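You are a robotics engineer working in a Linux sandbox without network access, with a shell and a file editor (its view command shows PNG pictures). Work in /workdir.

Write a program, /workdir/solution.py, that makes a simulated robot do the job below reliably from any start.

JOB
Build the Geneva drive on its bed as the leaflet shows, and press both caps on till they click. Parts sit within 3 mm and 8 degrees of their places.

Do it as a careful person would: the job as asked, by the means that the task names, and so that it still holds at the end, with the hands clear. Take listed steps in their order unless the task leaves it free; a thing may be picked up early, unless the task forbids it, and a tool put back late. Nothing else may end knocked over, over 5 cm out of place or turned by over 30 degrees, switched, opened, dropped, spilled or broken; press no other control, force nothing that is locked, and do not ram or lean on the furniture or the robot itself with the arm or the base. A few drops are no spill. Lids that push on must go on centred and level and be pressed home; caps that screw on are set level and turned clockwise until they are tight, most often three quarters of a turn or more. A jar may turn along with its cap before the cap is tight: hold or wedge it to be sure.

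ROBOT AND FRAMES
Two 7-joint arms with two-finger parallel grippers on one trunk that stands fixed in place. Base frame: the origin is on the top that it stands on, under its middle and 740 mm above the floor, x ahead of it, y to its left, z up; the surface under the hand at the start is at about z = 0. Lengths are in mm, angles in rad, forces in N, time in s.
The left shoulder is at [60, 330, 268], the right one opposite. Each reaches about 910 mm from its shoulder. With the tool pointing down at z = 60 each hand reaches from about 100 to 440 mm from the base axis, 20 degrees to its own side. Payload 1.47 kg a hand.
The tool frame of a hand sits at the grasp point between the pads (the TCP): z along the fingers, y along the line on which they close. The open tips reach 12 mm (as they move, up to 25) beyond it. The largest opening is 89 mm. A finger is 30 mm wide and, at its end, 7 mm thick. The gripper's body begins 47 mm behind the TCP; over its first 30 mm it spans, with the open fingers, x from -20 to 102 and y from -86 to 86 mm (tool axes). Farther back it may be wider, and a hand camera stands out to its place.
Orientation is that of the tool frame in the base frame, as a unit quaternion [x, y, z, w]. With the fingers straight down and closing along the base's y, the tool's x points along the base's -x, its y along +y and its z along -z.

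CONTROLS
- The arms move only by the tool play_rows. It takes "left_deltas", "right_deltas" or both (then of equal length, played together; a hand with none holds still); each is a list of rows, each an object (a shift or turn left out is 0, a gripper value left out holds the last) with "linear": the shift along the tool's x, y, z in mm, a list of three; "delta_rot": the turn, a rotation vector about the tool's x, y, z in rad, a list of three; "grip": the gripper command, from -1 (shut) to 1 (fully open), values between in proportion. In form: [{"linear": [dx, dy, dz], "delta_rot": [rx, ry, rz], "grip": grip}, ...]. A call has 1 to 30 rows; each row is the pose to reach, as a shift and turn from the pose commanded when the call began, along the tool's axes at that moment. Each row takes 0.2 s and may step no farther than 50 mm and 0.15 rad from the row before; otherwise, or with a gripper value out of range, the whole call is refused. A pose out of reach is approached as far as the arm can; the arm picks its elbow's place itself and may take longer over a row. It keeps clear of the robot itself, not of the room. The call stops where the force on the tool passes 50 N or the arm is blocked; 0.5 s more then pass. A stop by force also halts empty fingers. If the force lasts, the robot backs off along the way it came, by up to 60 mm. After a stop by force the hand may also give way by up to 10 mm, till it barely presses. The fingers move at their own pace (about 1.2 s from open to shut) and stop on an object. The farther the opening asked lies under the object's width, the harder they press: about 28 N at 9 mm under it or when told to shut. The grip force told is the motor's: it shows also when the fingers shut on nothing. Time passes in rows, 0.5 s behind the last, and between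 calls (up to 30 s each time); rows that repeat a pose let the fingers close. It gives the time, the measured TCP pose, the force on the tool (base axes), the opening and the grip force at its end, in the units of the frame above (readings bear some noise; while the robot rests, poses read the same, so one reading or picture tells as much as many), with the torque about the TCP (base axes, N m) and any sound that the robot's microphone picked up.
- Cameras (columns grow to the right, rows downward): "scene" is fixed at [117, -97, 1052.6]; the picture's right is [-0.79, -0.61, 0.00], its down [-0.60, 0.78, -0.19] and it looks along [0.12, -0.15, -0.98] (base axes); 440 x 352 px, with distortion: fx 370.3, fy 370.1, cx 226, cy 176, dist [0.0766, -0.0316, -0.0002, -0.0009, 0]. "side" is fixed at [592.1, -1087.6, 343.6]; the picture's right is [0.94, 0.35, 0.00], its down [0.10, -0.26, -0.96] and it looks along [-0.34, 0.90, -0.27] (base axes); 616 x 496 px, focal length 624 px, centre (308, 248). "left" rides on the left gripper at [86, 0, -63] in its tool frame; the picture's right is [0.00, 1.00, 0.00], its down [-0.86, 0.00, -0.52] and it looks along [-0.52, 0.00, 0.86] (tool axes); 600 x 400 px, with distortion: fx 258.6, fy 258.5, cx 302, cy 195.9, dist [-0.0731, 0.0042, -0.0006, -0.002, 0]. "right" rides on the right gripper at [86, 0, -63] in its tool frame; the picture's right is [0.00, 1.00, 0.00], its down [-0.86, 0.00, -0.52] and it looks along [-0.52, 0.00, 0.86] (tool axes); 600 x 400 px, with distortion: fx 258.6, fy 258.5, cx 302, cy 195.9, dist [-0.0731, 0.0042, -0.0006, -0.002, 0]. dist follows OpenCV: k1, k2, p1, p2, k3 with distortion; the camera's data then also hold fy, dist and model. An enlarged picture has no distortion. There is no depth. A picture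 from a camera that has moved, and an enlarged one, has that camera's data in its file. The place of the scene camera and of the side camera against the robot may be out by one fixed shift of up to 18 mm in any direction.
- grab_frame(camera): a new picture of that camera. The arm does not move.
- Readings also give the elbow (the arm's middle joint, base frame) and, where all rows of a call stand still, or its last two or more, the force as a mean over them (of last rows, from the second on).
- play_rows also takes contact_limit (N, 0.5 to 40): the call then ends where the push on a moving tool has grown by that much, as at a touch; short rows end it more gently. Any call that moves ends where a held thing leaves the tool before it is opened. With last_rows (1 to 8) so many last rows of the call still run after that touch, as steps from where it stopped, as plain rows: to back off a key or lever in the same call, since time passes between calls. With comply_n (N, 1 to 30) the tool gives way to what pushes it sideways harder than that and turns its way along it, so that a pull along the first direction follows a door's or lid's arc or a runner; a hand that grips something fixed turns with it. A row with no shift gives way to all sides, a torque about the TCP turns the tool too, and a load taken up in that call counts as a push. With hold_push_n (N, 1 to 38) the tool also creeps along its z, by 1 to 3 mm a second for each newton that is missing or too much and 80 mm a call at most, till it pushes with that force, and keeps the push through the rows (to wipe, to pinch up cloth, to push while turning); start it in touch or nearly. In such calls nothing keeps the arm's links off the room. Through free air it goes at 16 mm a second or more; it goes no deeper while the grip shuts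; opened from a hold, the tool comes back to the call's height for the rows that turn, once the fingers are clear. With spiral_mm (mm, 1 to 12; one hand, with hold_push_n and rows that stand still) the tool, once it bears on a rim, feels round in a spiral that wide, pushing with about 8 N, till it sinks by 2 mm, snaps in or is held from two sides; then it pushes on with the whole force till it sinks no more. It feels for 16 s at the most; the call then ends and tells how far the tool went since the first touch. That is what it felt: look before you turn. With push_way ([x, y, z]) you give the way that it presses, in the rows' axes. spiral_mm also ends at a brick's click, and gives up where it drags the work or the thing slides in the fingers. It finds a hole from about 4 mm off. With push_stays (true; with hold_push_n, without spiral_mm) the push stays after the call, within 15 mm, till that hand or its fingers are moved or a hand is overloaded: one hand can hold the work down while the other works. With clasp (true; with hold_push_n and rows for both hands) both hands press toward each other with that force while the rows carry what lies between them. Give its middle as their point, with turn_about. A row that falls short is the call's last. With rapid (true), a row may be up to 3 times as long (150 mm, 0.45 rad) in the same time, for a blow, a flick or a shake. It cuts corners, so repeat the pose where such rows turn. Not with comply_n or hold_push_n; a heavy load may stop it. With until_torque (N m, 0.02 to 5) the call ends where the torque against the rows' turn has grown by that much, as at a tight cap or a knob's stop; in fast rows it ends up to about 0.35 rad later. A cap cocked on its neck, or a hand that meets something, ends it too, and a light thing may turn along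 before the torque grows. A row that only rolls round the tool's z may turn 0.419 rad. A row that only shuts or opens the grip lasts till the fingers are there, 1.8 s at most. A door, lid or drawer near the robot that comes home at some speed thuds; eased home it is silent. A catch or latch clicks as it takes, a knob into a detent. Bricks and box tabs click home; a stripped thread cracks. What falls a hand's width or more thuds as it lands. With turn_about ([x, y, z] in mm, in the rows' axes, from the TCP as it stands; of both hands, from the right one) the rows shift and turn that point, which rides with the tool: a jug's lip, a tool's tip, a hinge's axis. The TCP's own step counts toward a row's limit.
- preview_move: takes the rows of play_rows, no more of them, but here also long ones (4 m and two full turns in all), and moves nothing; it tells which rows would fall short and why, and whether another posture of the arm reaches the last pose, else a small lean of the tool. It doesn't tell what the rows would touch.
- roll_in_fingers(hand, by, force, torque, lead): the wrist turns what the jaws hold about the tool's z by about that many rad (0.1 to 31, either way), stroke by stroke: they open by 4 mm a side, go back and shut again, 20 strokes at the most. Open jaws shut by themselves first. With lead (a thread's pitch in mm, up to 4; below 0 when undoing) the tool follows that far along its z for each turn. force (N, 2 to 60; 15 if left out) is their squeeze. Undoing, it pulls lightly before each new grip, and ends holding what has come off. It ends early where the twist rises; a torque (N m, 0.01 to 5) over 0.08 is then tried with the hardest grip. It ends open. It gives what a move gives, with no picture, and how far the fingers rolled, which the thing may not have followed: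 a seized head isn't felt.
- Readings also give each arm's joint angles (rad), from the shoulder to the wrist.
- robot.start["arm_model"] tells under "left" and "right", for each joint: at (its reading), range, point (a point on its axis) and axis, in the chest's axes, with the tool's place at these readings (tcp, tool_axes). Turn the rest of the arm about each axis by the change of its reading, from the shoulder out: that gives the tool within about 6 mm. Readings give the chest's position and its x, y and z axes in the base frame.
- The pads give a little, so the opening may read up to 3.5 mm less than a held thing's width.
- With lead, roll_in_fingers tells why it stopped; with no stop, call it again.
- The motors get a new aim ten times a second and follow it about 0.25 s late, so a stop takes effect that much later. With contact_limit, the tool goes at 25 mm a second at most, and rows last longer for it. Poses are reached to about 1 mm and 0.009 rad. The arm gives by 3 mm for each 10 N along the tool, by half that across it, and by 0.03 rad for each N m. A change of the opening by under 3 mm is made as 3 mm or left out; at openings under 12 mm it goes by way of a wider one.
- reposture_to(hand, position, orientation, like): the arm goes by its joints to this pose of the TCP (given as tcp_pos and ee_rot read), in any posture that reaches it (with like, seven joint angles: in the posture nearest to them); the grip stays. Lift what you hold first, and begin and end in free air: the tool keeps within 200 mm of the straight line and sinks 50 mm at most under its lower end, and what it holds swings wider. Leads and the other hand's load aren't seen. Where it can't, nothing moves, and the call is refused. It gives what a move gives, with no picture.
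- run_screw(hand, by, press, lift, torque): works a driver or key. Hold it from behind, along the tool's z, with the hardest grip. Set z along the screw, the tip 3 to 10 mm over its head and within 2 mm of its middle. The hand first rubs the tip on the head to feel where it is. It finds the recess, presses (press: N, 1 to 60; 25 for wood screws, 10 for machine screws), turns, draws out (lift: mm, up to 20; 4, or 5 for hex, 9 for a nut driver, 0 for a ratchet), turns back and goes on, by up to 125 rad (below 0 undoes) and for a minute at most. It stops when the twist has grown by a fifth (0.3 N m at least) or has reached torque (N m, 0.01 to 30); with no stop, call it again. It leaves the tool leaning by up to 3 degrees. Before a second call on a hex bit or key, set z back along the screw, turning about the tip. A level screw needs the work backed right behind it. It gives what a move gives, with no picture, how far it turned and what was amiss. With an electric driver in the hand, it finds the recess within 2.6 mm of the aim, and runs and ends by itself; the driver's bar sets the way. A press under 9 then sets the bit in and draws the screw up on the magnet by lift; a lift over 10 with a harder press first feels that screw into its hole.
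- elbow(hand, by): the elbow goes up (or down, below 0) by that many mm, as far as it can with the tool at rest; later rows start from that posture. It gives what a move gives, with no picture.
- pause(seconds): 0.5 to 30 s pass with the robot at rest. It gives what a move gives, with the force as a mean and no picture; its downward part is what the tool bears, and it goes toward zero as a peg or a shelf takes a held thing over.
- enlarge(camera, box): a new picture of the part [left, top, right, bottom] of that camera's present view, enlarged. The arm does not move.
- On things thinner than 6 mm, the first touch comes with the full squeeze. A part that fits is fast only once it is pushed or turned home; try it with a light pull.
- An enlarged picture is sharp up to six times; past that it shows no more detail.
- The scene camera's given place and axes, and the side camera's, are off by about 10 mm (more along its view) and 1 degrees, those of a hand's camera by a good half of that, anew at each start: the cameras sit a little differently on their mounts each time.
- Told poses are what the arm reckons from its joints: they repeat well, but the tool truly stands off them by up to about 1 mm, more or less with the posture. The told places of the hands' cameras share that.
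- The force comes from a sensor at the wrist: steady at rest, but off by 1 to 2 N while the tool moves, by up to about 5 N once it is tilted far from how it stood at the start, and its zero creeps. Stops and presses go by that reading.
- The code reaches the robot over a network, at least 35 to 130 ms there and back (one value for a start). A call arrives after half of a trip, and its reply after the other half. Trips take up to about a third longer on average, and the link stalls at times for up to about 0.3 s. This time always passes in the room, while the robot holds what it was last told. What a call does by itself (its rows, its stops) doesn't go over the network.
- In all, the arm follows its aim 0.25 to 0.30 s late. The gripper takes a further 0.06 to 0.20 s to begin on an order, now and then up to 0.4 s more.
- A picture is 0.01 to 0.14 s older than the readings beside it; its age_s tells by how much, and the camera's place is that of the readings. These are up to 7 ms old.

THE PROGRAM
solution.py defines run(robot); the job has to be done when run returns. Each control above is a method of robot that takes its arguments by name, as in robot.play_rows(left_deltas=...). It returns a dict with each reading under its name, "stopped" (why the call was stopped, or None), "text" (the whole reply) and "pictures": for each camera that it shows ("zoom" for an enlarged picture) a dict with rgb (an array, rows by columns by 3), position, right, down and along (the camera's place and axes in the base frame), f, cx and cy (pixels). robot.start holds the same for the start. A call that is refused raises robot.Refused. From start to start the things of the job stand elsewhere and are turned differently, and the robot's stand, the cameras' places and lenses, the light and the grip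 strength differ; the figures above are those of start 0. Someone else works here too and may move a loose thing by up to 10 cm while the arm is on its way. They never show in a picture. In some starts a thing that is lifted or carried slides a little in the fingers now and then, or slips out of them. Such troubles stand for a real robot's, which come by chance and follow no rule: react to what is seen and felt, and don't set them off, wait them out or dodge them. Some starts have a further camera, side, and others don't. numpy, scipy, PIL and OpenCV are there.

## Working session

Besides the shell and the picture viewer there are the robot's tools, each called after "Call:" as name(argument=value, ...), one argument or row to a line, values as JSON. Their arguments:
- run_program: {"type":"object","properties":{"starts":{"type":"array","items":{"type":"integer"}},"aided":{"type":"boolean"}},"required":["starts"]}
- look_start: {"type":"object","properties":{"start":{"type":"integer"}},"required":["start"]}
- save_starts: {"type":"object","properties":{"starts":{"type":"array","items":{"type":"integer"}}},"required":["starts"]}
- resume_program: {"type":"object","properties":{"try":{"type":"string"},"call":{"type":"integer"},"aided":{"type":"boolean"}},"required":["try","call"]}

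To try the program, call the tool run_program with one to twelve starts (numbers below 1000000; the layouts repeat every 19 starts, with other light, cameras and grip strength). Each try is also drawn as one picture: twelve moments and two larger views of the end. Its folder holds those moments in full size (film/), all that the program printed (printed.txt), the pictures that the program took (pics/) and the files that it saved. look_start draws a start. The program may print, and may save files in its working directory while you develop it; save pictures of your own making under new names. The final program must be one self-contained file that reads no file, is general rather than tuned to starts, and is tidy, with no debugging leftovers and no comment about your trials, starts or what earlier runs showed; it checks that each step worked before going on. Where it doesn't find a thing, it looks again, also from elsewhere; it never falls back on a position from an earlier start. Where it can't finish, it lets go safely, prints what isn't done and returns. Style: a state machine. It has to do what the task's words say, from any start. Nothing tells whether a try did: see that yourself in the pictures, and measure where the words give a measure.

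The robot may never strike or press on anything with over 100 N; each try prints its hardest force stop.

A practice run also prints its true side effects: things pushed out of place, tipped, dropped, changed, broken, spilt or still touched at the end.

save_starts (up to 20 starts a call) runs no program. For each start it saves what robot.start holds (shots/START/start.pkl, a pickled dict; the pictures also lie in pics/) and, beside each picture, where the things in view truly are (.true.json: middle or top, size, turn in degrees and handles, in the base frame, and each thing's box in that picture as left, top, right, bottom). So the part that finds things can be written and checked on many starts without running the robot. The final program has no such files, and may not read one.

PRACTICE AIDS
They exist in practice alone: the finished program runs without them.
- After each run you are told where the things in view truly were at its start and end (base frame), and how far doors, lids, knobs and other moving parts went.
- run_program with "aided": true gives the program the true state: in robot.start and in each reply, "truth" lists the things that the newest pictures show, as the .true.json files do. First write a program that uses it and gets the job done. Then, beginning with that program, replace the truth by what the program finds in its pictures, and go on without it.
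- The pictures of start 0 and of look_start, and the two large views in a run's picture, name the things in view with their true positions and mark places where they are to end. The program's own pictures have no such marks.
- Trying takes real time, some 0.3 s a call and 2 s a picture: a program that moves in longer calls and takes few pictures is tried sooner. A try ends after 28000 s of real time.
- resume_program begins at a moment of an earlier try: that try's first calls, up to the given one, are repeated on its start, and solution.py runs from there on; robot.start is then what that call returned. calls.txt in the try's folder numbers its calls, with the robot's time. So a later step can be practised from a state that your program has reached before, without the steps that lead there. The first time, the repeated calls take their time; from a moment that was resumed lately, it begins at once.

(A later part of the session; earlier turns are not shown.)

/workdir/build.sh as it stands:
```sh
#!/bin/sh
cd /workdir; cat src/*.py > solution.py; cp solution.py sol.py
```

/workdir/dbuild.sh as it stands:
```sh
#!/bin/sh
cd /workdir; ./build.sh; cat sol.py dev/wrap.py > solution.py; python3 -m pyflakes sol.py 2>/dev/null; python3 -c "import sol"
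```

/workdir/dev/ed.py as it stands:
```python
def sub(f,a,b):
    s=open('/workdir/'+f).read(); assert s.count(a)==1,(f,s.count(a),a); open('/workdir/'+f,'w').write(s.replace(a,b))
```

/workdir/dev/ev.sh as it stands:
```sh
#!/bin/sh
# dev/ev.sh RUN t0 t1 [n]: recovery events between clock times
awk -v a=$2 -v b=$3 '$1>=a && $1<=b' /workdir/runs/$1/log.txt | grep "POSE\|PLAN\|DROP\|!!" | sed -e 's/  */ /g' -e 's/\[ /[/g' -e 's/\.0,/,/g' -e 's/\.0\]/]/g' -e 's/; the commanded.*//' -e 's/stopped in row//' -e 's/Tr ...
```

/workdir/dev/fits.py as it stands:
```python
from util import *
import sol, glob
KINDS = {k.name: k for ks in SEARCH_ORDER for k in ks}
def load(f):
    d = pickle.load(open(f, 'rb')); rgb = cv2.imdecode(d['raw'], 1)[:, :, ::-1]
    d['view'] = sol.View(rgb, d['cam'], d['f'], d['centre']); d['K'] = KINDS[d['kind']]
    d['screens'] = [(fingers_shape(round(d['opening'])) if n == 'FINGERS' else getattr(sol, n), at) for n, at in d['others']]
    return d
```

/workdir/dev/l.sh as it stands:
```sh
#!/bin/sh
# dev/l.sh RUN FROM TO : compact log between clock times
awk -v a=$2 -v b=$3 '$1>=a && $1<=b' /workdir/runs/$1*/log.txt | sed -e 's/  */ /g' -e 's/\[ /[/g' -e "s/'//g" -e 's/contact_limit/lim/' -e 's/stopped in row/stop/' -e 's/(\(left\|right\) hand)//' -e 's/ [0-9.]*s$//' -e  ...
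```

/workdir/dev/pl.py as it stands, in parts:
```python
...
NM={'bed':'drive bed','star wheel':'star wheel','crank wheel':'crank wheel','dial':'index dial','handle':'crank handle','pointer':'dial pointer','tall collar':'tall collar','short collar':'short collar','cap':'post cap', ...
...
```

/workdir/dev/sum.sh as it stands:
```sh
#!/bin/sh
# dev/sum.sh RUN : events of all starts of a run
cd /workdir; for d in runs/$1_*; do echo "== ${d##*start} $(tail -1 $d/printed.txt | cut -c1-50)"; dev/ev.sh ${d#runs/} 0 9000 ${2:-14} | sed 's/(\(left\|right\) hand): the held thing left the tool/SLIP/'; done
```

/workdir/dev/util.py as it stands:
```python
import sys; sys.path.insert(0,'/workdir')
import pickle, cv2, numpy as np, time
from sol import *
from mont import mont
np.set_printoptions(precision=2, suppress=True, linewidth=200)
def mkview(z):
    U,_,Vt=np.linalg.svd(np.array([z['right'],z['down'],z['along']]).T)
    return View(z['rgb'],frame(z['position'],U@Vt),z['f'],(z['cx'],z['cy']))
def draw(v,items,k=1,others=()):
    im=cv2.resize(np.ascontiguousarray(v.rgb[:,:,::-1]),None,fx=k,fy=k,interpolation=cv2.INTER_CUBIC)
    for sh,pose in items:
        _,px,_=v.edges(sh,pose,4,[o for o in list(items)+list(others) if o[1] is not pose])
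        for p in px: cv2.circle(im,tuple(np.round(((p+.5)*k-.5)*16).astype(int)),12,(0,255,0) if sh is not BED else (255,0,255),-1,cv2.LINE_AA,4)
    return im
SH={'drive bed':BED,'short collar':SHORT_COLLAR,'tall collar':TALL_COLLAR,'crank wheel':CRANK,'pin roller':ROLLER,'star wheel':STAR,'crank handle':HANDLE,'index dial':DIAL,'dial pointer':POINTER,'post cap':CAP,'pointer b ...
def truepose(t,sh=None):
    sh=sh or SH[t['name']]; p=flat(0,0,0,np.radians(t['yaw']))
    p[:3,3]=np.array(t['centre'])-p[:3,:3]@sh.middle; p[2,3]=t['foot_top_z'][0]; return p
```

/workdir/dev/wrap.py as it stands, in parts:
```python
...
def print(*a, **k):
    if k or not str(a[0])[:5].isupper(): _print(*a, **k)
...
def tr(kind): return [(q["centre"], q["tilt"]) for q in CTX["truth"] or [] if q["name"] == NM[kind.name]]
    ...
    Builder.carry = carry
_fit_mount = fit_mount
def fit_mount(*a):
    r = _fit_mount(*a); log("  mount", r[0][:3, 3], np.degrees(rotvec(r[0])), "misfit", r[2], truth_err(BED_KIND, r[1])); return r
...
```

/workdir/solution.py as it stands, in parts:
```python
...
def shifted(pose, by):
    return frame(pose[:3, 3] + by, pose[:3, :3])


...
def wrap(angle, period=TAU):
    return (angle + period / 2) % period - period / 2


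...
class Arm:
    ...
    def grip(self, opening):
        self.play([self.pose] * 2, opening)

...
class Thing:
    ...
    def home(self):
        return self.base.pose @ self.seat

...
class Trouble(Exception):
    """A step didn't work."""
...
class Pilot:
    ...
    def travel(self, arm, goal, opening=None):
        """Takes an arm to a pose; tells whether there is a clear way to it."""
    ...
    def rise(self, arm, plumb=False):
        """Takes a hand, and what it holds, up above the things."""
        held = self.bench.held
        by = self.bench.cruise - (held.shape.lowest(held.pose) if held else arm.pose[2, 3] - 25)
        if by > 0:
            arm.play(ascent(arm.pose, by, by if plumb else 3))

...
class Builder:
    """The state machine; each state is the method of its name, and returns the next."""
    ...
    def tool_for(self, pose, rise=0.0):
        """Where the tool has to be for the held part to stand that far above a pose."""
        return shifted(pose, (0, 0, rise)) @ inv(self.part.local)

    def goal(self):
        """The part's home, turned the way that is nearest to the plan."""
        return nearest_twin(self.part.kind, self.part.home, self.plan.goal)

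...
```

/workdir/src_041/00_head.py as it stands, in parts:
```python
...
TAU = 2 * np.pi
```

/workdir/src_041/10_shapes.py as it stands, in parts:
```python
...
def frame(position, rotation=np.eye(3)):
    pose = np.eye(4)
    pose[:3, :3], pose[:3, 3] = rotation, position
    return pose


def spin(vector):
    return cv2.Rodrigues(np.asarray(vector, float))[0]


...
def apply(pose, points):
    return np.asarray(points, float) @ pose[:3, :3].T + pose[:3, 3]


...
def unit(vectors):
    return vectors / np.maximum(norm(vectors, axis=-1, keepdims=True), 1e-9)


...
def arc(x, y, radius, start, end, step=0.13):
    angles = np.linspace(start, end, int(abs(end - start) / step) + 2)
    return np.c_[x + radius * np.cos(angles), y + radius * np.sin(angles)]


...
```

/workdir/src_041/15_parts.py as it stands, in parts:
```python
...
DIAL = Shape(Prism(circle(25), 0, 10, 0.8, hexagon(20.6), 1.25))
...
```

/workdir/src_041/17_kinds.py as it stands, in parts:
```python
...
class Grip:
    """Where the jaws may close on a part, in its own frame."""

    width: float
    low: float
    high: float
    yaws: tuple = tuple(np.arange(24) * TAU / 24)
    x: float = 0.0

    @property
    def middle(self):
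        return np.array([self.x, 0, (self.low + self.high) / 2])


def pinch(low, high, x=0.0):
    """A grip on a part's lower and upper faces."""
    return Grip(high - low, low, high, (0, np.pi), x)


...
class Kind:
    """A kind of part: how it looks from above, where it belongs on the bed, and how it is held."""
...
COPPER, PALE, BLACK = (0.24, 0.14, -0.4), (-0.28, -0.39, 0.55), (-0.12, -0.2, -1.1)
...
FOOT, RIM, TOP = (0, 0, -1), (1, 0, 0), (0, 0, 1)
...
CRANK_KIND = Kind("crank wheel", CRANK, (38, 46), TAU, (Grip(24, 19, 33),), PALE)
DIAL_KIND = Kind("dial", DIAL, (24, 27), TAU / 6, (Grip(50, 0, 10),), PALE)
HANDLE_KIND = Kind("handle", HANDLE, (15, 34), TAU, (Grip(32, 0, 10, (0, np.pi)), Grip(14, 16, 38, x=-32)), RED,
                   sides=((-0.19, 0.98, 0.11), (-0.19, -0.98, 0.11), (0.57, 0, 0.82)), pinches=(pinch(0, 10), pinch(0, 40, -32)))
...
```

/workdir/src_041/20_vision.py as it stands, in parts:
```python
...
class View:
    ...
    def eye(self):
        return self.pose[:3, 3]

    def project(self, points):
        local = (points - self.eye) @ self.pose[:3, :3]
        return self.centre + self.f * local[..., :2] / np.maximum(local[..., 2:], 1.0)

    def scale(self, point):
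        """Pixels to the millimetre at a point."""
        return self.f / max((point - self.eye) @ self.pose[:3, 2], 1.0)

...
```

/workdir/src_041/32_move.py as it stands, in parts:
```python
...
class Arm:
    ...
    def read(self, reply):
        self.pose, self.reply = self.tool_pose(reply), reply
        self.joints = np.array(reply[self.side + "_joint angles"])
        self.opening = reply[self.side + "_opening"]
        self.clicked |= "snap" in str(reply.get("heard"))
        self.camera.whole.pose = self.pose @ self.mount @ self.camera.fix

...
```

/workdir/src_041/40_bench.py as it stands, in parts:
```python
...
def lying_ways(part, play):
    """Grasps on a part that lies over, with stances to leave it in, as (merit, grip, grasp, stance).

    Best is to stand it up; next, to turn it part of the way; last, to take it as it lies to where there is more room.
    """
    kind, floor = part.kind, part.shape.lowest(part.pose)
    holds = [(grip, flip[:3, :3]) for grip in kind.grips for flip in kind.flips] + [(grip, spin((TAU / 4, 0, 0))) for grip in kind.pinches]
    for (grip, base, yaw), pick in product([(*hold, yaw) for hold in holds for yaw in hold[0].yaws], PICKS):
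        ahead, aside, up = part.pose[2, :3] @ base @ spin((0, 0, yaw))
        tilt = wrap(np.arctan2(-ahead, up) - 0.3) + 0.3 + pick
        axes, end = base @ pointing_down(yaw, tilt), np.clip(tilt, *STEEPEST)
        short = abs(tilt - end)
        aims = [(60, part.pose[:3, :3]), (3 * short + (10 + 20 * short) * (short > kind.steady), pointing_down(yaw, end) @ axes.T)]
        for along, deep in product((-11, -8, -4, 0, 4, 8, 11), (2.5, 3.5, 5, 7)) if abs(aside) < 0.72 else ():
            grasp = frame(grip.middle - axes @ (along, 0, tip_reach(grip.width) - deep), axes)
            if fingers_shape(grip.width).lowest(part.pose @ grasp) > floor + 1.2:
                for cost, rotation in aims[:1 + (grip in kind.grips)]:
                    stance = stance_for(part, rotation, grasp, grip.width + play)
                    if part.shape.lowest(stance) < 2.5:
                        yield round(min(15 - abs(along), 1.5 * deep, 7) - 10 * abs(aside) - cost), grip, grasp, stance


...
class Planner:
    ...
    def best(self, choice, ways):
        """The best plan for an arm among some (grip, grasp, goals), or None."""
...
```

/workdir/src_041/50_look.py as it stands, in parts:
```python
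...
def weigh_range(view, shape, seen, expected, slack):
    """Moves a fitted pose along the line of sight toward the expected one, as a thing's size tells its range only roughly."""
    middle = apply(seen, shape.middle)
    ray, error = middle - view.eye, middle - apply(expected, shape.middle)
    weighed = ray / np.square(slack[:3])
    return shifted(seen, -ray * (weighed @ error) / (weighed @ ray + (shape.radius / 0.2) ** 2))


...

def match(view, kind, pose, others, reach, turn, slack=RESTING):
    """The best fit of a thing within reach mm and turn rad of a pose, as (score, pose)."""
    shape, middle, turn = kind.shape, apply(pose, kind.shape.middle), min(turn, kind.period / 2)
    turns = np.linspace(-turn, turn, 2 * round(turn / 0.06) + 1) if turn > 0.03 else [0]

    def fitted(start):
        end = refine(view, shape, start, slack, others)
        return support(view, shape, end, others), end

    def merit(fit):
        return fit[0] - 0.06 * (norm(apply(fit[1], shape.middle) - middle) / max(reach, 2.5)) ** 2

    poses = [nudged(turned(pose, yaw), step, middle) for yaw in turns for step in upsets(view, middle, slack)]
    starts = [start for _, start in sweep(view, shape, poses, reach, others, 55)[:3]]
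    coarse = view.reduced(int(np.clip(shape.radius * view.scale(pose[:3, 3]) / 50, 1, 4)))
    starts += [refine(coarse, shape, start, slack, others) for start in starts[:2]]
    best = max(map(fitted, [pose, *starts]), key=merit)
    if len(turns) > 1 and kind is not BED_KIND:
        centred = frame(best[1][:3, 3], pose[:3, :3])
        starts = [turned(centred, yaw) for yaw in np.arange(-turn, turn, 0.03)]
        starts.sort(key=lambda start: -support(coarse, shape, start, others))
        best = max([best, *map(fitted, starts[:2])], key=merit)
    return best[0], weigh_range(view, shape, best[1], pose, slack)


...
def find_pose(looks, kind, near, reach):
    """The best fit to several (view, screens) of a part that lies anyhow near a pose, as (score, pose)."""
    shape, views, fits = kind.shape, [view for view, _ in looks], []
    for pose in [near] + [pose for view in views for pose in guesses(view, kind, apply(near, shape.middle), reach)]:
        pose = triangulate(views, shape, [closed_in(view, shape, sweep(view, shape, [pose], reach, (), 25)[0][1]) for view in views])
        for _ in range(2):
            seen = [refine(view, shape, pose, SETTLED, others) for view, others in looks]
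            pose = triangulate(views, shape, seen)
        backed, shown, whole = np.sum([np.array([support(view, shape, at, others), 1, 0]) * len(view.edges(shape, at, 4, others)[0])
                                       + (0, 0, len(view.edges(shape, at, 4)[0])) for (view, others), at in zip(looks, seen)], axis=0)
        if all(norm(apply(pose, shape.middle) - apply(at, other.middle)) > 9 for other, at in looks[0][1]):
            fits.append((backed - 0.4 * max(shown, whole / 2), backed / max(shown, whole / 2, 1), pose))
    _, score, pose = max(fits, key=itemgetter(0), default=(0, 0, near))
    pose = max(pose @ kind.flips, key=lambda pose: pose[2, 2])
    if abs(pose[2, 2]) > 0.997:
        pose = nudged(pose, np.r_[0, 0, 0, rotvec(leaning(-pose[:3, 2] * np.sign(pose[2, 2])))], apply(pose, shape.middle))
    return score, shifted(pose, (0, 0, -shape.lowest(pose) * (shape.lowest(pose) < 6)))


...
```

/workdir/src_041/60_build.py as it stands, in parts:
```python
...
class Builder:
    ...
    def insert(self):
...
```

```bash
cd /workdir; cat > dev/ink.py <<'EOF'
from fits import *
import collections, re
def ink(view, pose, k=5, thr=0.3):
    rings = np.array([np.c_[arc(0, 0, radius, 0, TAU, 0.025)] for radius in range(15, 22)])
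    px = view.project(apply(pose, np.dstack([rings, np.full(rings.shape[:2], 10)])))
    tone = cv2.remap(view.tone, px.astype(np.float32), None, cv2.INTER_LINEAR).mean(2)
    return (np.minimum(np.roll(tone, k, 1), np.roll(tone, -k, 1)) - tone > thr).mean()
G=collections.defaultdict(list)
for log in sorted(glob.glob('runs/0[234]*/log.txt')):
    if log<'runs/023': continue
    for m in re.finditer(r'(fit|POSE)(\d+) dial',open(log).read()):
      for n in range(int(m[2])-2*(m[1]=='POSE'),int(m[2])+1):
        f=log[:-7]+f'fit{n:03d}.pkl'
        try: d=load(f)
        except Exception: continue
        T=[t for t in d['truth'] if t['name']=='index dial']
        if d['kind']!='dial' or not T or norm(apply(d['pose'],DIAL.middle)-T[0]['centre'])>4: continue
        v,p=d['view'],d['pose']; facing=unit(v.eye-p[:3,3])@p[:3,2]
        G[d['state'],T[0]['tilt']<90].append((ink(v,p,5,.2),ink(v,p),facing,v.scale(p[:3,3]),f[5:-4]))
for k,r in sorted(G.items()):
    a=np.array([x[:4] for x in r]); print(k,len(r),'min',(a.min(0)*(100,100,1,1)).round(2).tolist(),'max',(a.max(0)[:2]*100).round(2).tolist(),min(r)[4])
EOF
python3 dev/ink.py
```

```text
('align', False) 2 min [0.0, 0.0, 0.7, 5.73] max [0.0, 0.0] 041_start164/fit093
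('align', True) 81 min [6.78, 5.76, 0.58, 5.45] max [8.19, 7.17] 041_start156/fit083
('approach', False) 1 min [0.0, 0.0, 0.93, 4.03] max [0.0, 0.0] 041_start164/fit088
('approach', True) 93 min [6.55, 4.97, 0.83, 3.75] max [8.53, 7.23] 035_start135/fit074
('carry', False) 2 min [0.0, 0.0, 0.7, 5.68] max [0.0, 0.0] 041_start164/fit090
('carry', True) 81 min [6.61, 5.25, 0.58, 5.55] max [8.3, 7.34] 041_start156/fit080
('check', False) 2 min [0.0, 0.0, 0.85, 5.56] max [0.0, 0.0] 041_start164/fit098
('check', True) 81 min [6.95, 5.7, 0.78, 4.94] max [8.19, 7.28] 036_start151/fit088
('examine', False) 3 min [0.0, 0.0, 0.62, 3.7] max [0.0, 0.0] 041_start164/fit086
('examine', True) 24 min [6.21, 4.4, 0.38, 3.41] max [8.41, 6.78] 028_start49/fit171
('grasp', False) 1 min [0.0, 0.0, 0.71, 6.65] max [0.0, 0.0] 041_start164/fit089
('grasp', True) 90 min [6.78, 5.7, 0.58, 5.26] max [8.47, 7.51] 028_start49/fit104
('insert', False) 3 min [0.0, 0.0, 0.71, 5.89] max [0.0, 0.0] 024_start41/fit137
('insert', True) 8 min [7.23, 5.93, 0.64, 5.66] max [8.24, 7.17] 028_start51/fit092
('inspect', False) 2 min [0.0, 0.0, 0.86, 4.28] max [0.28, 0.06] 041_start164/fit109
('inspect', True) 85 min [5.42, 3.73, 0.79, 3.8] max [8.24, 6.95] 041_start162/fit111
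```

```bash
cd /workdir; cat > /tmp/e.py <<'EOF'
import sys; sys.path.insert(0,'dev')
from ed import sub
sub('src/17_kinds.py','''DIAL_KIND = Kind("dial", DIAL, (24, 27), TAU / 6, (Grip(50, 0, 10),), PALE)
''','''DIAL_KIND = Kind("dial", DIAL, (24, 27), TAU / 6, (Grip(50, 0, 10),), PALE, "any", (RIM, TOP), (pinch(0, 10),), steady=1.1)
''')
sub('src/17_kinds.py','''    @property
    def flips(self):
        """Its frame as it is and, if either end may be up, turned over."""
        return [np.eye(4), frame(2 * self.shape.middle, spin((np.pi, 0, 0)))][:1 + self.reversible]
''','''    @property
    def turned_over(self):
        return frame(2 * self.shape.middle, spin((np.pi, 0, 0)))

    @property
    def flips(self):
        """Its frame as it is and, if either end may be up, turned over."""
        return [np.eye(4), self.turned_over][:1 + self.reversible]
''')
sub('src/50_look.py','''def match(view, kind''','''def figures_seen(view, pose):
    """Above zero if the upper face of a dial in this pose shows its figures, below if it is blank; zero if it faces away."""
    rings = np.array([arc(0, 0, radius, 0, TAU, 0.025) for radius in range(15, 22)])
    pixels = view.project(apply(pose, np.dstack([rings, np.full(rings.shape[:2], 10)])))
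    tone = cv2.remap(view.tone, pixels.astype(np.float32), None, cv2.INTER_LINEAR).mean(2)
    strokes = np.minimum(np.roll(tone, 5, 1), np.roll(tone, -5, 1)) - tone > 0.2
    return (strokes.mean() - 0.015) * max(unit(view.eye - pose[:3, 3]) @ pose[:3, 2] - 0.15, 0)


def match(view, kind''')
sub('src/50_look.py','''    return best[0], weigh_range(view, shape, best[1], pose, slack)
''','''    if kind is DIAL_KIND and figures_seen(view, best[1]) < 0:
        return 0.0, pose
    return best[0], weigh_range(view, shape, best[1], pose, slack)
''')
sub('src/50_look.py','''    pose = max(pose @ kind.flips, key=lambda pose: pose[2, 2])
''','''    pose = max(pose @ kind.flips, key=lambda pose: pose[2, 2])
    if kind is DIAL_KIND:
        pose = max(pose, pose @ kind.turned_over, key=lambda pose: sum(figures_seen(view, pose) for view in views))
''')
sub('src/40_bench.py','product((-11, -8, -4, 0, 4, 8, 11), (2.5','product((-12, -11, -8, -4, 0, 4, 8, 11, 12), (2.5')
EOF
python3 /tmp/e.py; ./dbuild.sh; cat > dev/fp.py <<'EOF'
# find_pose on stored exams: python3 dev/fp.py RUN_startN:n ...
from fits import *
import sys
from pl import NM
ims=[]
for a in sys.argv[1:]:
    r,n=a.split(':'); e=pickle.load(open(f'runs/{r}/exam{int(n):03d}.pkl','rb')); D=[load(f'runs/{r}/fit{k:03d}.pkl') for k in range(e['last']-e['count']+1,e['last']+1)]; K=D[0]['K']
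    t=time.time(); sc,p=find_pose([(d['view'],d['screens']) for d in D],K,D[0]['start'],e['reach'])
    T=[q for q in D[-1]['truth'] or [] if q['name']==NM[K.name]]
    print(a,K.name,f'{sc:.2f}',apply(p,K.shape.middle),f'tilt {np.degrees(np.arccos(p[2,2].clip(-1,1))):.0f} {time.time()-t:.1f}s',[(q['centre'],q['tilt']) for q in T],[round(100*figures_seen(d['view'],q),2) for q in (p,p@K.turned_over) for d in D])
    ims+=[cv2.resize(draw(d['view'],[(K.shape,p)],1,d['screens']),(450,300)) for d in D]
c=2 if len(ims) in(2,4) else 3
while len(ims)%c: ims.append(0*ims[0])
cv2.imwrite('v/m.jpg',np.vstack([np.hstack(ims[i:i+c]) for i in range(0,len(ims),c)]))
EOF
python3 dev/fp.py 041_start147:99 041_start164:87
sed -i 's/^  for k,down in .*/  for k,down in [(6,RIM),(6,TOP),(8,TOP),(0,RIM)]:/' dev/upt.py; python3 dev/upt.py 14 12 3
```

```text
041_start147:99 dial 0.68 [508.6  -76.76  24.98] tilt 90 11.5s [([509.0, -76.0, 25.0], 90)] [np.float64(-0.0), np.float64(-0.0), np.float64(0.76), np.float64(-0.0), np.float64(-0.6), np.float64(-0.0)]
041_start164:87 dial 0.82 [ 401.9  -387.15   15.96] tilt 153 14.5s [([402.0, -387.0, 16.0], 153)] [np.float64(-0.0), np.float64(-0.0), np.float64(-0.0), np.float64(-1.2), np.float64(-0.71), np.float64(-1.13)]
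14 dial (1, 0, 0) r 34>32 p24 z0.8 1s | r 34>32 p24 z0.8 1s | rF 38>52 p0 z56.0 0s | rF 41>52 p0 z56.0 0s
14 dial (0, 0, 1) r 7>63 p110 z0.0 3s | r 7>63 p110 z0.0 4s | r 7>63 p110 z0.0 3s | r 7>63 p110 z0.0 3s
14 cap (0, 0, 1) r 7>63 p110 z0.0 1s | r 7>63 p110 z0.0 1s | r 7>63 p110 z-0.0 1s | r 7>63 p110 z0.0 1s
14 short collar (1, 0, 0) r 0>63 p27 z0.0 0s | r 0>63 p27 z0.0 0s | r 0>63 p153 z0.0 0s | r 0>63 p153 z0.0 0s
12 dial (1, 0, 0) rF 41>52 p0 z56.0 0s | rF 57>33 p0 z56.0 0s | rF 41>52 p0 z56.0 0s | rF 57>33 p0 z56.0 0s
12 dial (0, 0, 1) r 29>63 p88 z0.9 0s | r 29>63 p88 z0.8 0s | r 29>63 p88 z0.8 0s | r 29>63 p88 z0.8 0s
12 cap (0, 0, 1) r 7>63 p110 z-0.0 1s | r 7>63 p110 z0.0 1s | r 7>63 p110 z0.0 1s | r 7>63 p110 z0.0 1s
12 short collar (1, 0, 0) r 7>63 p20 z1.1 0s | r 7>63 p20 z1.1 0s | r 7>63 p160 z1.1 0s | r 7>63 p160 z1.1 0s
3 dial (1, 0, 0) r 7>63 p20 z0.0 1s | rF 38>52 p0 z56.0 0s | r 34>32 p24 z0.8 1s | l 0>63 p27 z0.0 1s
3 dial (0, 0, 1) r 29>63 p88 z0.9 0s | r 29>63 p88 z0.9 0s | r 29>63 p88 z0.8 0s | r 29>63 p88 z0.8 0s
3 cap (0, 0, 1) r 7>63 p110 z0.2 1s | r 7>63 p110 z0.2 1s | r 7>63 p110 z0.0 1s | r 7>63 p110 z-0.0 1s
3 short collar (1, 0, 0) r 0>63 p27 z0.0 0s | r 0>63 p27 z0.0 0s | r 0>63 p153 z0.0 0s | r 0>63 p153 z0.0 0s
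```

View /workdir/v/m.jpg

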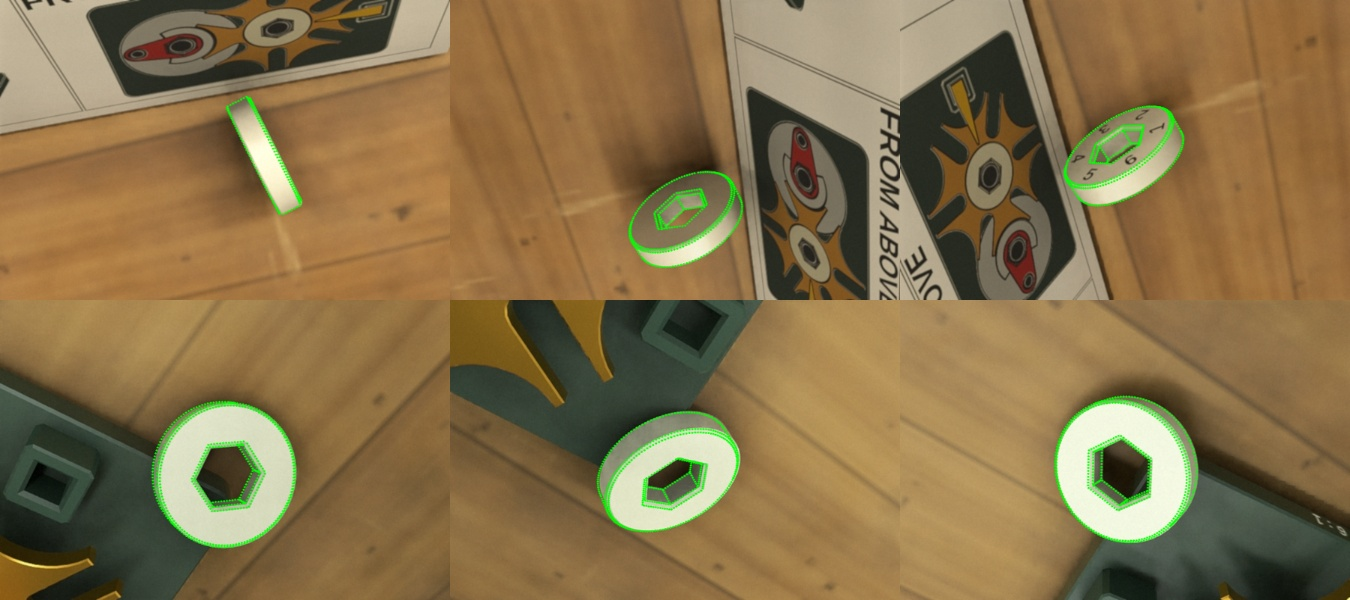

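```bash
cd /workdir; cat > /tmp/e.py <<'EOF'
import sys; sys.path.insert(0,'dev')
from ed import sub
sub('dev/wrap.py','''_fit_mount = fit_mount
''','''DIALTEST = 1
if DIALTEST:
    import os
    MODE = int(os.getcwd().split("start")[-1]) % 2; FL = dict(done=False)
    _figures = figures_seen; _carry2 = Builder.carry
    def figures_seen(view, pose):
        if any(t[1] > 170 for t in tr(DIAL_KIND)): FL["done"] = True
        return _figures(view, pose) * (-1 if MODE == 0 and not FL["done"] else 1)
    def carry(self):
        part, arm = self.part, self.arm
        if MODE == 0 or part.kind is not DIAL_KIND or FL.get("dropped"): return _carry2(self)
        FL["dropped"] = True; rng = np.random.default_rng(int(abs(self.bench.bed.pose[0, 3]) * 100))
        self.pilot.rise(arm); a = rng.uniform(0, TAU)
        self.pilot.travel(arm, shifted(self.tool_for(self.goal(), self.bench.cruise + 10 - part.home[2, 3]), rng.uniform(12, 45) * np.array([np.cos(a), np.sin(a), 0])))
        arm.grip(arm.opening + 14); log("  DROP", part.kind.name, part.middle)
        raise Trouble("dropped for a test")
    Builder.carry = carry
_fit_mount = fit_mount
''')
EOF
python3 /tmp/e.py; sed -i 's/; python3 -c "import sol"/; python3 -c "import sol"; python3 -m py_compile solution.py/' dbuild.sh; ./dbuild.sh
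```

```text
(no output)
```

Call:
run_program(
  starts=[166,167,168,169,170,171,172,173],
  aided=true,
)

```text
start 166: the program ran to its end; ended at 179 s after 283 calls; force stops 0; side effects: none; picture: runs/042_start166/film.png
truly, at the start (base frame, mm): drive bed middle [330.0, -370.0, 38.0], turned 120.0 degrees; short collar middle [266.0, 134.0, 4.0], turned -169.0 degrees; tall collar middle [561.0, -151.0, 9.0], turned 132.0 degrees; crank wheel middle [-40.0, -214.0, 22.0], turned -51.0 degrees; pin roller middle [326.0, -20.0, 5.0], turned 95.0 degrees; star wheel middle [505.0, -270.0, 17.0], turned -52.0 degrees; crank handle middle [111.0, -17.0, 20.0], turned 168.0 degrees; index dial middle [409.0, -45.0, 5.0], turned 119.0 degrees; dial pointer middle [212.0, 60.0, 33.0], turned -65.0 degrees; post cap middle [261.0, -166.0, 8.0], turned -128.0 degrees; post cap middle [478.0, -449.0, 8.0], turned 127.0 degrees; leaflet middle [518.0, 98.0, 133.0], turned -48.0 degrees; pointer block middle [212.0, 61.0, 11.0], turned -65.0 degrees
truly, at the end (base frame, mm): drive bed middle [330.0, -370.0, 38.0], turned 120.0 degrees; short collar middle [266.0, 134.0, 4.0], turned -169.0 degrees; tall collar middle [561.0, -151.0, 9.0], turned 132.0 degrees; crank wheel middle [-40.0, -214.0, 22.0], turned -51.0 degrees; pin roller middle [326.0, -20.0, 5.0], turned 95.0 degrees; star wheel middle [505.0, -270.0, 17.0], turned -52.0 degrees; crank handle middle [111.0, -17.0, 20.0], turned 168.0 degrees; index dial middle [409.0, -45.0, 5.0], turned 119.0 degrees; dial pointer middle [212.0, 60.0, 33.0], turned -65.0 degrees; post cap middle [261.0, -166.0, 8.0], turned -128.0 degrees; post cap middle [478.0, -449.0, 8.0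], turned 127.0 degrees
Not fitted: short collar, tall collar, crank wheel, roller, star wheel, handle, dial, pointer, cap, cap

start 167: the program ran to its end; ended at 732 s after 550 calls; force stops 0; side effects: none; picture: runs/042_start167/film.png
truly, at the start (base frame, mm): drive bed middle [418.0, -176.0, 38.0], turned 141.0 degrees; short collar middle [213.0, -67.0, 4.0], turned 154.0 degrees; tall collar middle [653.0, 98.0, 9.0], turned 89.0 degrees; crank wheel middle [63.0, 146.0, 22.0], turned -60.0 degrees; pin roller middle [250.0, -23.0, 5.0], turned -119.0 degrees; star wheel middle [630.0, -97.0, 17.0], turned -106.0 degrees; crank handle middle [32.0, -90.0, 20.0], turned 22.0 degrees; index dial middle [338.0, 75.0, 5.0], turned 89.0 degrees; dial pointer middle [192.0, 145.0, 34.0], turned -19.0 degrees; post cap middle [760.0, 50.0, 8.0], turned -96.0 degrees; post cap middle [764.0, -146.0, 8.0], turned 61.0 degrees; leaflet middle [374.0, 351.0, 133.0], turned 1.0 degrees; pointer block middle [191.0, 146.0, 11.0], turned -19.0 degrees
truly, at the end (base frame, mm): drive bed middle [419.0, -176.0, 38.0], turned 141.0 degrees; short collar middle [459.0, -208.0, 19.0], turned 122.0 degrees; tall collar middle [405.0, -164.0, 24.0], turned 3.0 degrees; crank wheel middle [459.0, -209.0, 45.0], turned -38.0 degrees; pin roller middle [487.0, -230.0, 36.0], turned 145.0 degrees; star wheel middle [405.0, -165.0, 49.0], turned -98.0 degrees; crank handle middle [470.0, -217.0, 76.0], turned -38.0 degrees; index dial middle [404.0, -165.0, 61.0], turned -98.0 degrees; dial pointer middle [364.0, -132.0, 41.0], turned 141.0 degrees; post cap middle [404.0, -165.0, 74.0], turned -45.0 degrees; post cap middle [459.0, -208.0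, 74.0], turned 8.0 degrees
The Geneva drive is built.

start 168: the program ran to its end; ended at 843 s after 612 calls; force stops 0; side effects: none; picture: runs/042_start168/film.png
truly, at the start (base frame, mm): drive bed middle [498.0, -33.0, 38.0], turned 9.0 degrees; short collar middle [460.0, -201.0, 4.0], turned -126.0 degrees; tall collar middle [486.0, 177.0, 9.0], turned 162.0 degrees; crank wheel middle [177.0, -31.0, 22.0], turned 80.0 degrees; pin roller middle [198.0, 72.0, 5.0], turned -31.0 degrees; star wheel middle [742.0, -30.0, 17.0], turned -99.0 degrees; crank handle middle [366.0, -238.0, 20.0], turned 164.0 degrees; index dial middle [555.0, 118.0, 5.0], turned -87.0 degrees; dial pointer middle [393.0, 152.0, 34.0], turned -7.0 degrees; post cap middle [726.0, -146.0, 8.0], turned 72.0 degrees; post cap middle [614.0, -156.0, 8.0], turned -103.0 degrees; pointer block middle [392.0, 152.0, 11.0], turned -7.0 degrees; leaflet middle [531.0, 342.0, 133.0], turned 3.0 degrees
truly, at the end (base frame, mm): drive bed middle [498.0, -33.0, 38.0], turned 9.0 degrees; short collar middle [446.0, -41.0, 19.0], turned -118.0 degrees; tall collar middle [516.0, -30.0, 24.0], turned 162.0 degrees; crank wheel middle [446.0, -42.0, 45.0], turned -170.0 degrees; star wheel middle [515.0, -30.0, 49.0], turned -111.0 degrees; crank handle middle [432.0, -45.0, 76.0], turned -170.0 degrees; index dial middle [516.0, -30.0, 61.0], turned -171.0 degrees; dial pointer middle [566.0, -21.0, 41.0], turned 9.0 degrees; post cap middle [515.0, -30.0, 74.0], turned 102.0 degrees; post cap middle [446.0, -42.0, 74.0], turned -89.0 degrees
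The Geneva drive is built.

start 169: the program ran to its end; ended at 661 s after 514 calls; force stops 0; side effects: none; picture: runs/042_start169/film.png
truly, at the start (base frame, mm): drive bed middle [494.0, -196.0, 38.0], turned -11.0 degrees; short collar middle [435.0, 21.0, 4.0], turned 84.0 degrees; tall collar middle [455.0, 159.0, 9.0], turned -11.0 degrees; crank wheel middle [253.0, 54.0, 22.0], turned -107.0 degrees; pin roller middle [350.0, 61.0, 5.0], turned 32.0 degrees; star wheel middle [810.0, 41.0, 17.0], turned 92.0 degrees; crank handle middle [190.0, 163.0, 20.0], turned -97.0 degrees; index dial middle [535.0, -1.0, 5.0], turned 55.0 degrees; dial pointer middle [380.0, 134.0, 34.0], turned 4.0 degrees; post cap middle [562.0, 155.0, 8.0], turned -174.0 degrees; post cap middle [693.0, -144.0, 8.0], turned 128.0 degrees; pointer block middle [378.0, 134.0, 11.0], turned 4.0 degrees; leaflet middle [605.0, 324.0, 133.0], turned 4.0 degrees
truly, at the end (base frame, mm): drive bed middle [494.0, -196.0, 38.0], turned -11.0 degrees; short collar middle [442.0, -186.0, 19.0], turned 71.0 degrees; tall collar middle [511.0, -200.0, 24.0], turned -22.0 degrees; crank wheel middle [443.0, -187.0, 45.0], turned 169.0 degrees; pin roller middle [408.0, -180.0, 36.0], turned -49.0 degrees; star wheel middle [511.0, -199.0, 49.0], turned 49.0 degrees; crank handle middle [429.0, -184.0, 76.0], turned 169.0 degrees; index dial middle [511.0, -199.0, 61.0], turned -130.0 degrees; dial pointer middle [562.0, -209.0, 41.0], turned -10.0 degrees; post cap middle [511.0, -199.0, 74.0], turned -177.0 degrees; post cap middle [442.0, -186.0, 74.0], turned 122.0 degrees
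The Geneva drive is built.

start 170: the program ran to its end; ended at 811 s after 601 calls; force stops 0; side effects: none; picture: runs/042_start170/film.png
truly, at the start (base frame, mm): drive bed middle [400.0, 5.0, 38.0], turned 0.0 degrees; short collar middle [423.0, 104.0, 4.0], turned 113.0 degrees; tall collar middle [388.0, -164.0, 9.0], turned 96.0 degrees; crank wheel middle [175.0, 34.0, 22.0], turned 60.0 degrees; pin roller middle [346.0, -94.0, 5.0], turned 175.0 degrees; star wheel middle [602.0, 112.0, 17.0], turned 100.0 degrees; crank handle middle [364.0, -244.0, 20.0], turned 88.0 degrees; index dial middle [423.0, 196.0, 5.0], turned 94.0 degrees; dial pointer middle [328.0, 181.0, 34.0], turned -21.0 degrees; post cap middle [696.0, -30.0, 8.0], turned -65.0 degrees; post cap middle [581.0, -81.0, 8.0], turned 78.0 degrees; leaflet middle [433.0, 346.0, 133.0], turned -2.0 degrees; pointer block middle [327.0, 181.0, 11.0], turned -21.0 degrees
truly, at the end (base frame, mm): drive bed middle [400.0, 5.0, 38.0], turned 0.0 degrees; short collar middle [348.0, 5.0, 19.0], turned 111.0 degrees; tall collar middle [418.0, 5.0, 24.0], turned 88.0 degrees; crank wheel middle [348.0, 5.0, 45.0], turned -179.0 degrees; pin roller middle [314.0, 4.0, 36.0], turned -130.0 degrees; star wheel middle [418.0, 5.0, 49.0], turned 120.0 degrees; crank handle middle [334.0, 5.0, 76.0], turned -179.0 degrees; index dial middle [419.0, 5.0, 61.0], turned 120.0 degrees; dial pointer middle [470.0, 5.0, 41.0], turned 1.0 degrees; post cap middle [418.0, 5.0, 74.0], turned -47.0 degrees; post cap middle [348.0, 5.0, 74.0], turned 97.0 degrees
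The Geneva drive is built.

start 171: the program ran to its end; ended at 624 s after 483 calls; force stops 0; side effects: none; picture: runs/042_start171/film.png
truly, at the start (base frame, mm): drive bed middle [322.0, -333.0, 38.0], turned -125.0 degrees; short collar middle [166.0, 140.0, 4.0], turned 165.0 degrees; tall collar middle [447.0, -77.0, 9.0], turned -101.0 degrees; crank wheel middle [173.0, -5.0, 22.0], turned -137.0 degrees; pin roller middle [291.0, -170.0, 5.0], turned 36.0 degrees; star wheel middle [564.0, -427.0, 17.0], turned -37.0 degrees; crank handle middle [103.0, -174.0, 20.0], turned -180.0 degrees; index dial middle [454.0, -214.0, 5.0], turned 61.0 degrees; dial pointer middle [339.0, 2.0, 33.0], turned -29.0 degrees; post cap middle [541.0, -214.0, 8.0], turned -89.0 degrees; post cap middle [454.0, -599.0, 8.0], turned -78.0 degrees; pointer block middle [337.0, 3.0, 11.0], turned -29.0 degrees; leaflet middle [588.0, 12.0, 133.0], turned -46.0 degrees
truly, at the end (base frame, mm): drive bed middle [322.0, -333.0, 38.0], turned -125.0 degrees; short collar middle [352.0, -291.0, 19.0], turned 132.0 degrees; tall collar middle [312.0, -348.0, 24.0], turned -87.0 degrees; crank wheel middle [352.0, -290.0, 45.0], turned 57.0 degrees; pin roller middle [371.0, -261.0, 36.0], turned 65.0 degrees; star wheel middle [312.0, -348.0, 49.0], turned -5.0 degrees; crank handle middle [360.0, -278.0, 76.0], turned 57.0 degrees; index dial middle [311.0, -348.0, 61.0], turned 55.0 degrees; dial pointer middle [282.0, -390.0, 41.0], turned -125.0 degrees; post cap middle [312.0, -348.0, 74.0], turned -95.0 degrees; post cap middle [352.0, -291.0, 74.0], turned -8.0 degrees
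The Geneva drive is built.

start 172: the program ran to its end; ended at 740 s after 571 calls; force stops 0; side effects: none; picture: runs/042_start172/film.png
truly, at the start (base frame, mm): drive bed middle [370.0, -357.0, 38.0], turned 49.0 degrees; short collar middle [56.0, -104.0, 4.0], turned 52.0 degrees; tall collar middle [559.0, -546.0, 9.0], turned -110.0 degrees; crank wheel middle [280.0, -97.0, 22.0], turned 94.0 degrees; pin roller middle [224.0, -314.0, 5.0], turned 168.0 degrees; star wheel middle [620.0, -367.0, 17.0], turned 125.0 degrees; crank handle middle [307.0, -226.0, 20.0], turned -29.0 degrees; index dial middle [404.0, -557.0, 5.0], turned -57.0 degrees; dial pointer middle [326.0, 17.0, 34.0], turned -40.0 degrees; post cap middle [504.0, -475.0, 8.0], turned 97.0 degrees; post cap middle [444.0, -458.0, 8.0], turned -12.0 degrees; leaflet middle [534.0, 46.0, 133.0], turned -48.0 degrees; pointer block middle [325.0, 18.0, 11.0], turned -40.0 degrees
truly, at the end (base frame, mm): drive bed middle [370.0, -357.0, 38.0], turned 49.0 degrees; short collar middle [336.0, -396.0, 19.0], turned 37.0 degrees; tall collar middle [381.0, -343.0, 24.0], turned -103.0 degrees; crank wheel middle [336.0, -396.0, 45.0], turned -128.0 degrees; pin roller middle [315.0, -423.0, 36.0], turned -165.0 degrees; star wheel middle [381.0, -343.0, 49.0], turned 110.0 degrees; crank handle middle [328.0, -407.0, 76.0], turned -128.0 degrees; index dial middle [381.0, -343.0, 61.0], turned -70.0 degrees; dial pointer middle [415.0, -304.0, 41.0], turned 49.0 degrees; post cap middle [381.0, -343.0, 74.0], turned 104.0 degrees; post cap middle [336.0, -396.0, 74.0], turned 41.0 degrees
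The Geneva drive is built.

start 173: the program ran to its end; ended at 766 s after 575 calls; force stops 0; side effects: none; picture: runs/042_start173/film.png
truly, at the start (base frame, mm): drive bed middle [330.0, -248.0, 38.0], turned 129.0 degrees; short collar middle [158.0, -332.0, 4.0], turned -101.0 degrees; tall collar middle [540.0, -550.0, 9.0], turned 115.0 degrees; crank wheel middle [124.0, 183.0, 22.0], turned 121.0 degrees; pin roller middle [223.0, -104.0, 5.0], turned 69.0 degrees; star wheel middle [594.0, -340.0, 17.0], turned -160.0 degrees; crank handle middle [166.0, -90.0, 20.0], turned 28.0 degrees; index dial middle [581.0, -175.0, 5.0], turned -44.0 degrees; dial pointer middle [434.0, -41.0, 34.0], turned -22.0 degrees; post cap middle [521.0, -437.0, 8.0], turned -168.0 degrees; post cap middle [385.0, -438.0, 8.0], turned 22.0 degrees; leaflet middle [567.0, 63.0, 133.0], turned -47.0 degrees; pointer block middle [433.0, -40.0, 11.0], turned -22.0 degrees
truly, at the end (base frame, mm): drive bed middle [330.0, -248.0, 38.0], turned 129.0 degrees; short collar middle [363.0, -288.0, 19.0], turned -101.0 degrees; tall collar middle [319.0, -234.0, 24.0], turned 159.0 degrees; crank wheel middle [363.0, -288.0, 45.0], turned -50.0 degrees; pin roller middle [386.0, -315.0, 36.0], turned 1.0 degrees; star wheel middle [319.0, -234.0, 49.0], turned -171.0 degrees; crank handle middle [373.0, -300.0, 76.0], turned -50.0 degrees; index dial middle [319.0, -233.0, 61.0], turned 69.0 degrees; dial pointer middle [287.0, -193.0, 41.0], turned 129.0 degrees; post cap middle [363.0, -288.0, 74.0], turned 171.0 degrees; post cap middle [319.0, -234.0, 74.0], turned 31.0 degrees
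The Geneva drive is built.
```

```bash
cd /workdir; dev/sum.sh 042 12 | grep -E "==|dial|!!|PLAN" | cut -c1-150; dev/l.sh 042_start166 0 110 170 | grep -v "play\|elbo\|repo" | head -40
```

```text
== 166 Not fitted: short collar, tall collar, crank wheel
 75 #67 PLAN None
 75 #67 PLAN None
 75 #76 PLAN None
 75 #76 PLAN None
 75 #85 PLAN None
 75 #85 PLAN None
 75 #94 PLAN None
 75 #94 PLAN None
 75 #103 PLAN None
 75 #103 PLAN None
 75 #112 PLAN None
 75 #112 PLAN None
== 167 The Geneva drive is built.
 360 #286 DROP dial [376 -177 123. ]
 383 #306 POSE79 dial 0.82 at [285 -130 5. ] tilt 180 true [([285, -130, 5], 180)]
 383 #306 PLAN  29 end tilt 63 part 88
 460 #351 POSE86 dial 0.73 at [254 -48 25. ] tilt 90 true [([255, -48, 25], 90)]
 460 #351 PLAN  35 end tilt 32 part 24
 529 #395 POSE93 dial 0.82 at [253 -50 5. ] tilt 0 true [([254, -50, 5], 0)]
== 168 The Geneva drive is built.
 415 #311 POSE82 dial 0.78 at [554 118 5. ] tilt 180 true [([555, 118, 5], 0)]
 415 #311 PLAN  29 end tilt 63 part 88
 492 #356 POSE89 dial 0.71 at [239 6 25. ] tilt 90 true [([239, 6, 25], 90)]
 549 #392 !! it is not seen in its place
 569 #406 POSE103 dial 0.79 at [515 -30 61.7] tilt 180 true [([515, -30, 61], 180)]
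 569 #406 PLAN  29 end tilt 63 part 88
 634 #451 POSE110 dial 0.68 at [284 -70 25. ] tilt 90 true [([284, -71, 25], 90)]
== 169 The Geneva drive is built.
 344 #279 !!  8 SLIP
 364 #299 POSE79 dial 0.80 at [454 -298 5. ] tilt 180 true [([454, -298, 5], 180)]
 364 #299 PLAN  29 end tilt 63 part 88
 434 #333 !! the arm fell short
 460 #360 POSE86 dial 0.70 at [290 -131 25. ] tilt 90 true [([290, -132, 25], 90)]
== 170 The Geneva drive is built.
 358 #284 POSE76 dial 0.84 at [421 196 5. ] tilt 180 true [([423, 196, 5], 0)]
 358 #284 PLAN  29 end tilt 63 part 88
 427 #326 POSE83 dial 0.77 at [424 122 25. ] tilt 90 true [([425, 122, 25], 90)]
 427 #326 PLAN  8 end tilt 63 part 19
 489 #366 POSE90 dial 0.82 at [423 123 5. ] tilt 180 true [([425, 123, 5], 180)]
 489 #366 PLAN  29 end tilt 63 part 88
 559 #409 POSE97 dial 0.80 at [423 124. 25. ] tilt 90 true [([425, 124, 25], 90)]
 559 #409 PLAN  34 end tilt 32 part 24
 620 #450 POSE104 dial 0.81 at [424 124 5. ] tilt 0 true [([426, 124, 5], 0)]
== 171 The Geneva drive is built.
 391 #303 DROP dial [285. -333 122.8]
 412 #324 POSE84 dial 0.76 at [279. -318. 45.3] tilt 0 true [([279, -318, 45], 0)]
== 172 The Geneva drive is built.
 338 #279 POSE76 dial 0.80 at [403 -557. 5. ] tilt 180 true [([404, -557, 5], 0)]
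 338 #279 PLAN  29 end tilt 63 part 88
 403 #322 POSE83 dial 0.72 at [406 -568 25. ] tilt 90 true [([407, -568, 25], 90)]
 459 #358 !! it is not seen in its place
 480 #374 POSE97 dial 0.80 at [380 -343 61.3] tilt 180 true [([381, -343, 61], 180)]
 480 #374 PLAN  29 end tilt 63 part 88
 545 #417 POSE104 dial 0.70 at [512 -389. 25. ] tilt 90 true [([513, -388, 25], 90)]
== 173 The Geneva drive is built.
 136 #108 !!  7 SLIP
 396 #307 DROP dial [295 -262 120.7]
 417 #326 POSE83 dial 0.78 at [197. -306 5. ] tilt 180 true [([197, -307, 5], 180)]
 417 #326 PLAN  29 end tilt 63 part 88
 495 #373 POSE90 dial 0.72 at [238 4. 25. ] tilt 90 true [([238, 4, 25], 90)]
 495 #373 PLAN  18 end tilt 63 part 10
 561 #417 POSE97 dial 0.82 at [241 2 5. ] tilt 0 true [([241, 3, 5], 0)]
 0.0 #0 SURVEY 
 31.9 #23 stock1 bed MISSING [([330.0, -370.0, 38.0], 0)]
 31.9 #23 SEARCH 
 41.8 #31 stock2 bed [2. 12.5 1.5] 0.3
 41.8 #31 CHOOSE 
 41.8 #31 CALIBRATE 
 45.2 #34 fit3 bed 0.69 moved [-3.8 -0. -1.4] [0.4 -0.5 0.1] err [-1.8 12.5 0.1] 0.4 tilt 0
 51.3 #39 fit4 bed 0.80 moved [11.1 -7.8 -2.5] [-0. -1. -0.2] err [9.7 5. -1. ] 0.2 tilt 0
 55.4 #43 fit5 bed 0.63 moved [-12.9 5.6 -3.2] [0.5 -0.5 0.2] err [-2.5 10.6 -1.7] 0.4 tilt 0
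 59.7 #47 fit6 bed 0.67 moved [-0.5 -0.4 -0.3] [0.5 -0.5 -0.1] err [-2.7 10.6 1.2] 0.3 tilt 0
 63.9 #51 fit7 bed 0.62 moved [-8.7 -12.3 -2. ] [0.1 0.6 -0.1] err [-11.1 -1.4 -0.5] 0.2 tilt 0
 63.9 #51 mount [7.7 -3.5 -3.7] [-0.2 0.6 0.3] misfit [1.4 1.3 0.7 0.8 0.8] err [0.1 -0.1 1.5] 0.4 tilt 0
 63.9 #51 SURVEY 
 75.8 #67 fit8 bed 0.28 moved [3.9 4.5 13.3] [-0.5 -0.2 -0.5] err [4. 4.4 14.8] -0.1 tilt 0
 75.8 #67 stock9 short collar [7.7 19.8 0. ] 0.0; tall collar [16.9 11.1 -0.5] 0.0; crank wheel [-0.7 8.4 -0.5] 3.4; roller [10.1 14.8 -0. ] 0.0; star wheel [15.8 8.8 0. 
 75.8 #67 CHOOSE 
 75.8 #67 PLAN None
 75.8 #67 PLAN None
 75.8 #67 !! Trouble there is no way to take it
 75.8 #67 RECOVER short collar 
 75.8 #67 SURVEY short collar 
 75.8 #76 fit10 bed 0.29 moved [3.7 4.5 13.4] [-0.5 -0.3 -0.5] err [3.8 4.4 14.9] -0.1 tilt 0
 75.8 #76 stock11 
 75.8 #76 CHOOSE short collar 
 75.8 #76 PLAN None
 75.8 #76 PLAN None
 75.8 #76 !! Trouble there is no way to take it
 75.8 #76 RECOVER short collar 
 75.8 #76 SURVEY short collar 
 75.8 #85 fit12 bed 0.28 moved [3.9 4.5 13.2] [-0.4 -0.2 -0.5] err [4. 4.4 14.7] -0.1 tilt 0
 75.8 #85 stock13 
 75.8 #85 CHOOSE short collar 
 75.8 #85 PLAN None
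 75.8 #85 PLAN None
 75.8 #85 !! Trouble there is no way to take it
 75.8 #85 RECOVER short collar 
 75.8 #85 SURVEY short collar 
 75.8 #94 fit14 bed 0.28 moved [3.7 4.5 13.4] [-0.5 -0.3 -0.5] err [3.8 4.4 14.9] -0.2 tilt 0
 75.8 #94 stock15 
 75.8 #94 CHOOSE short collar 
```

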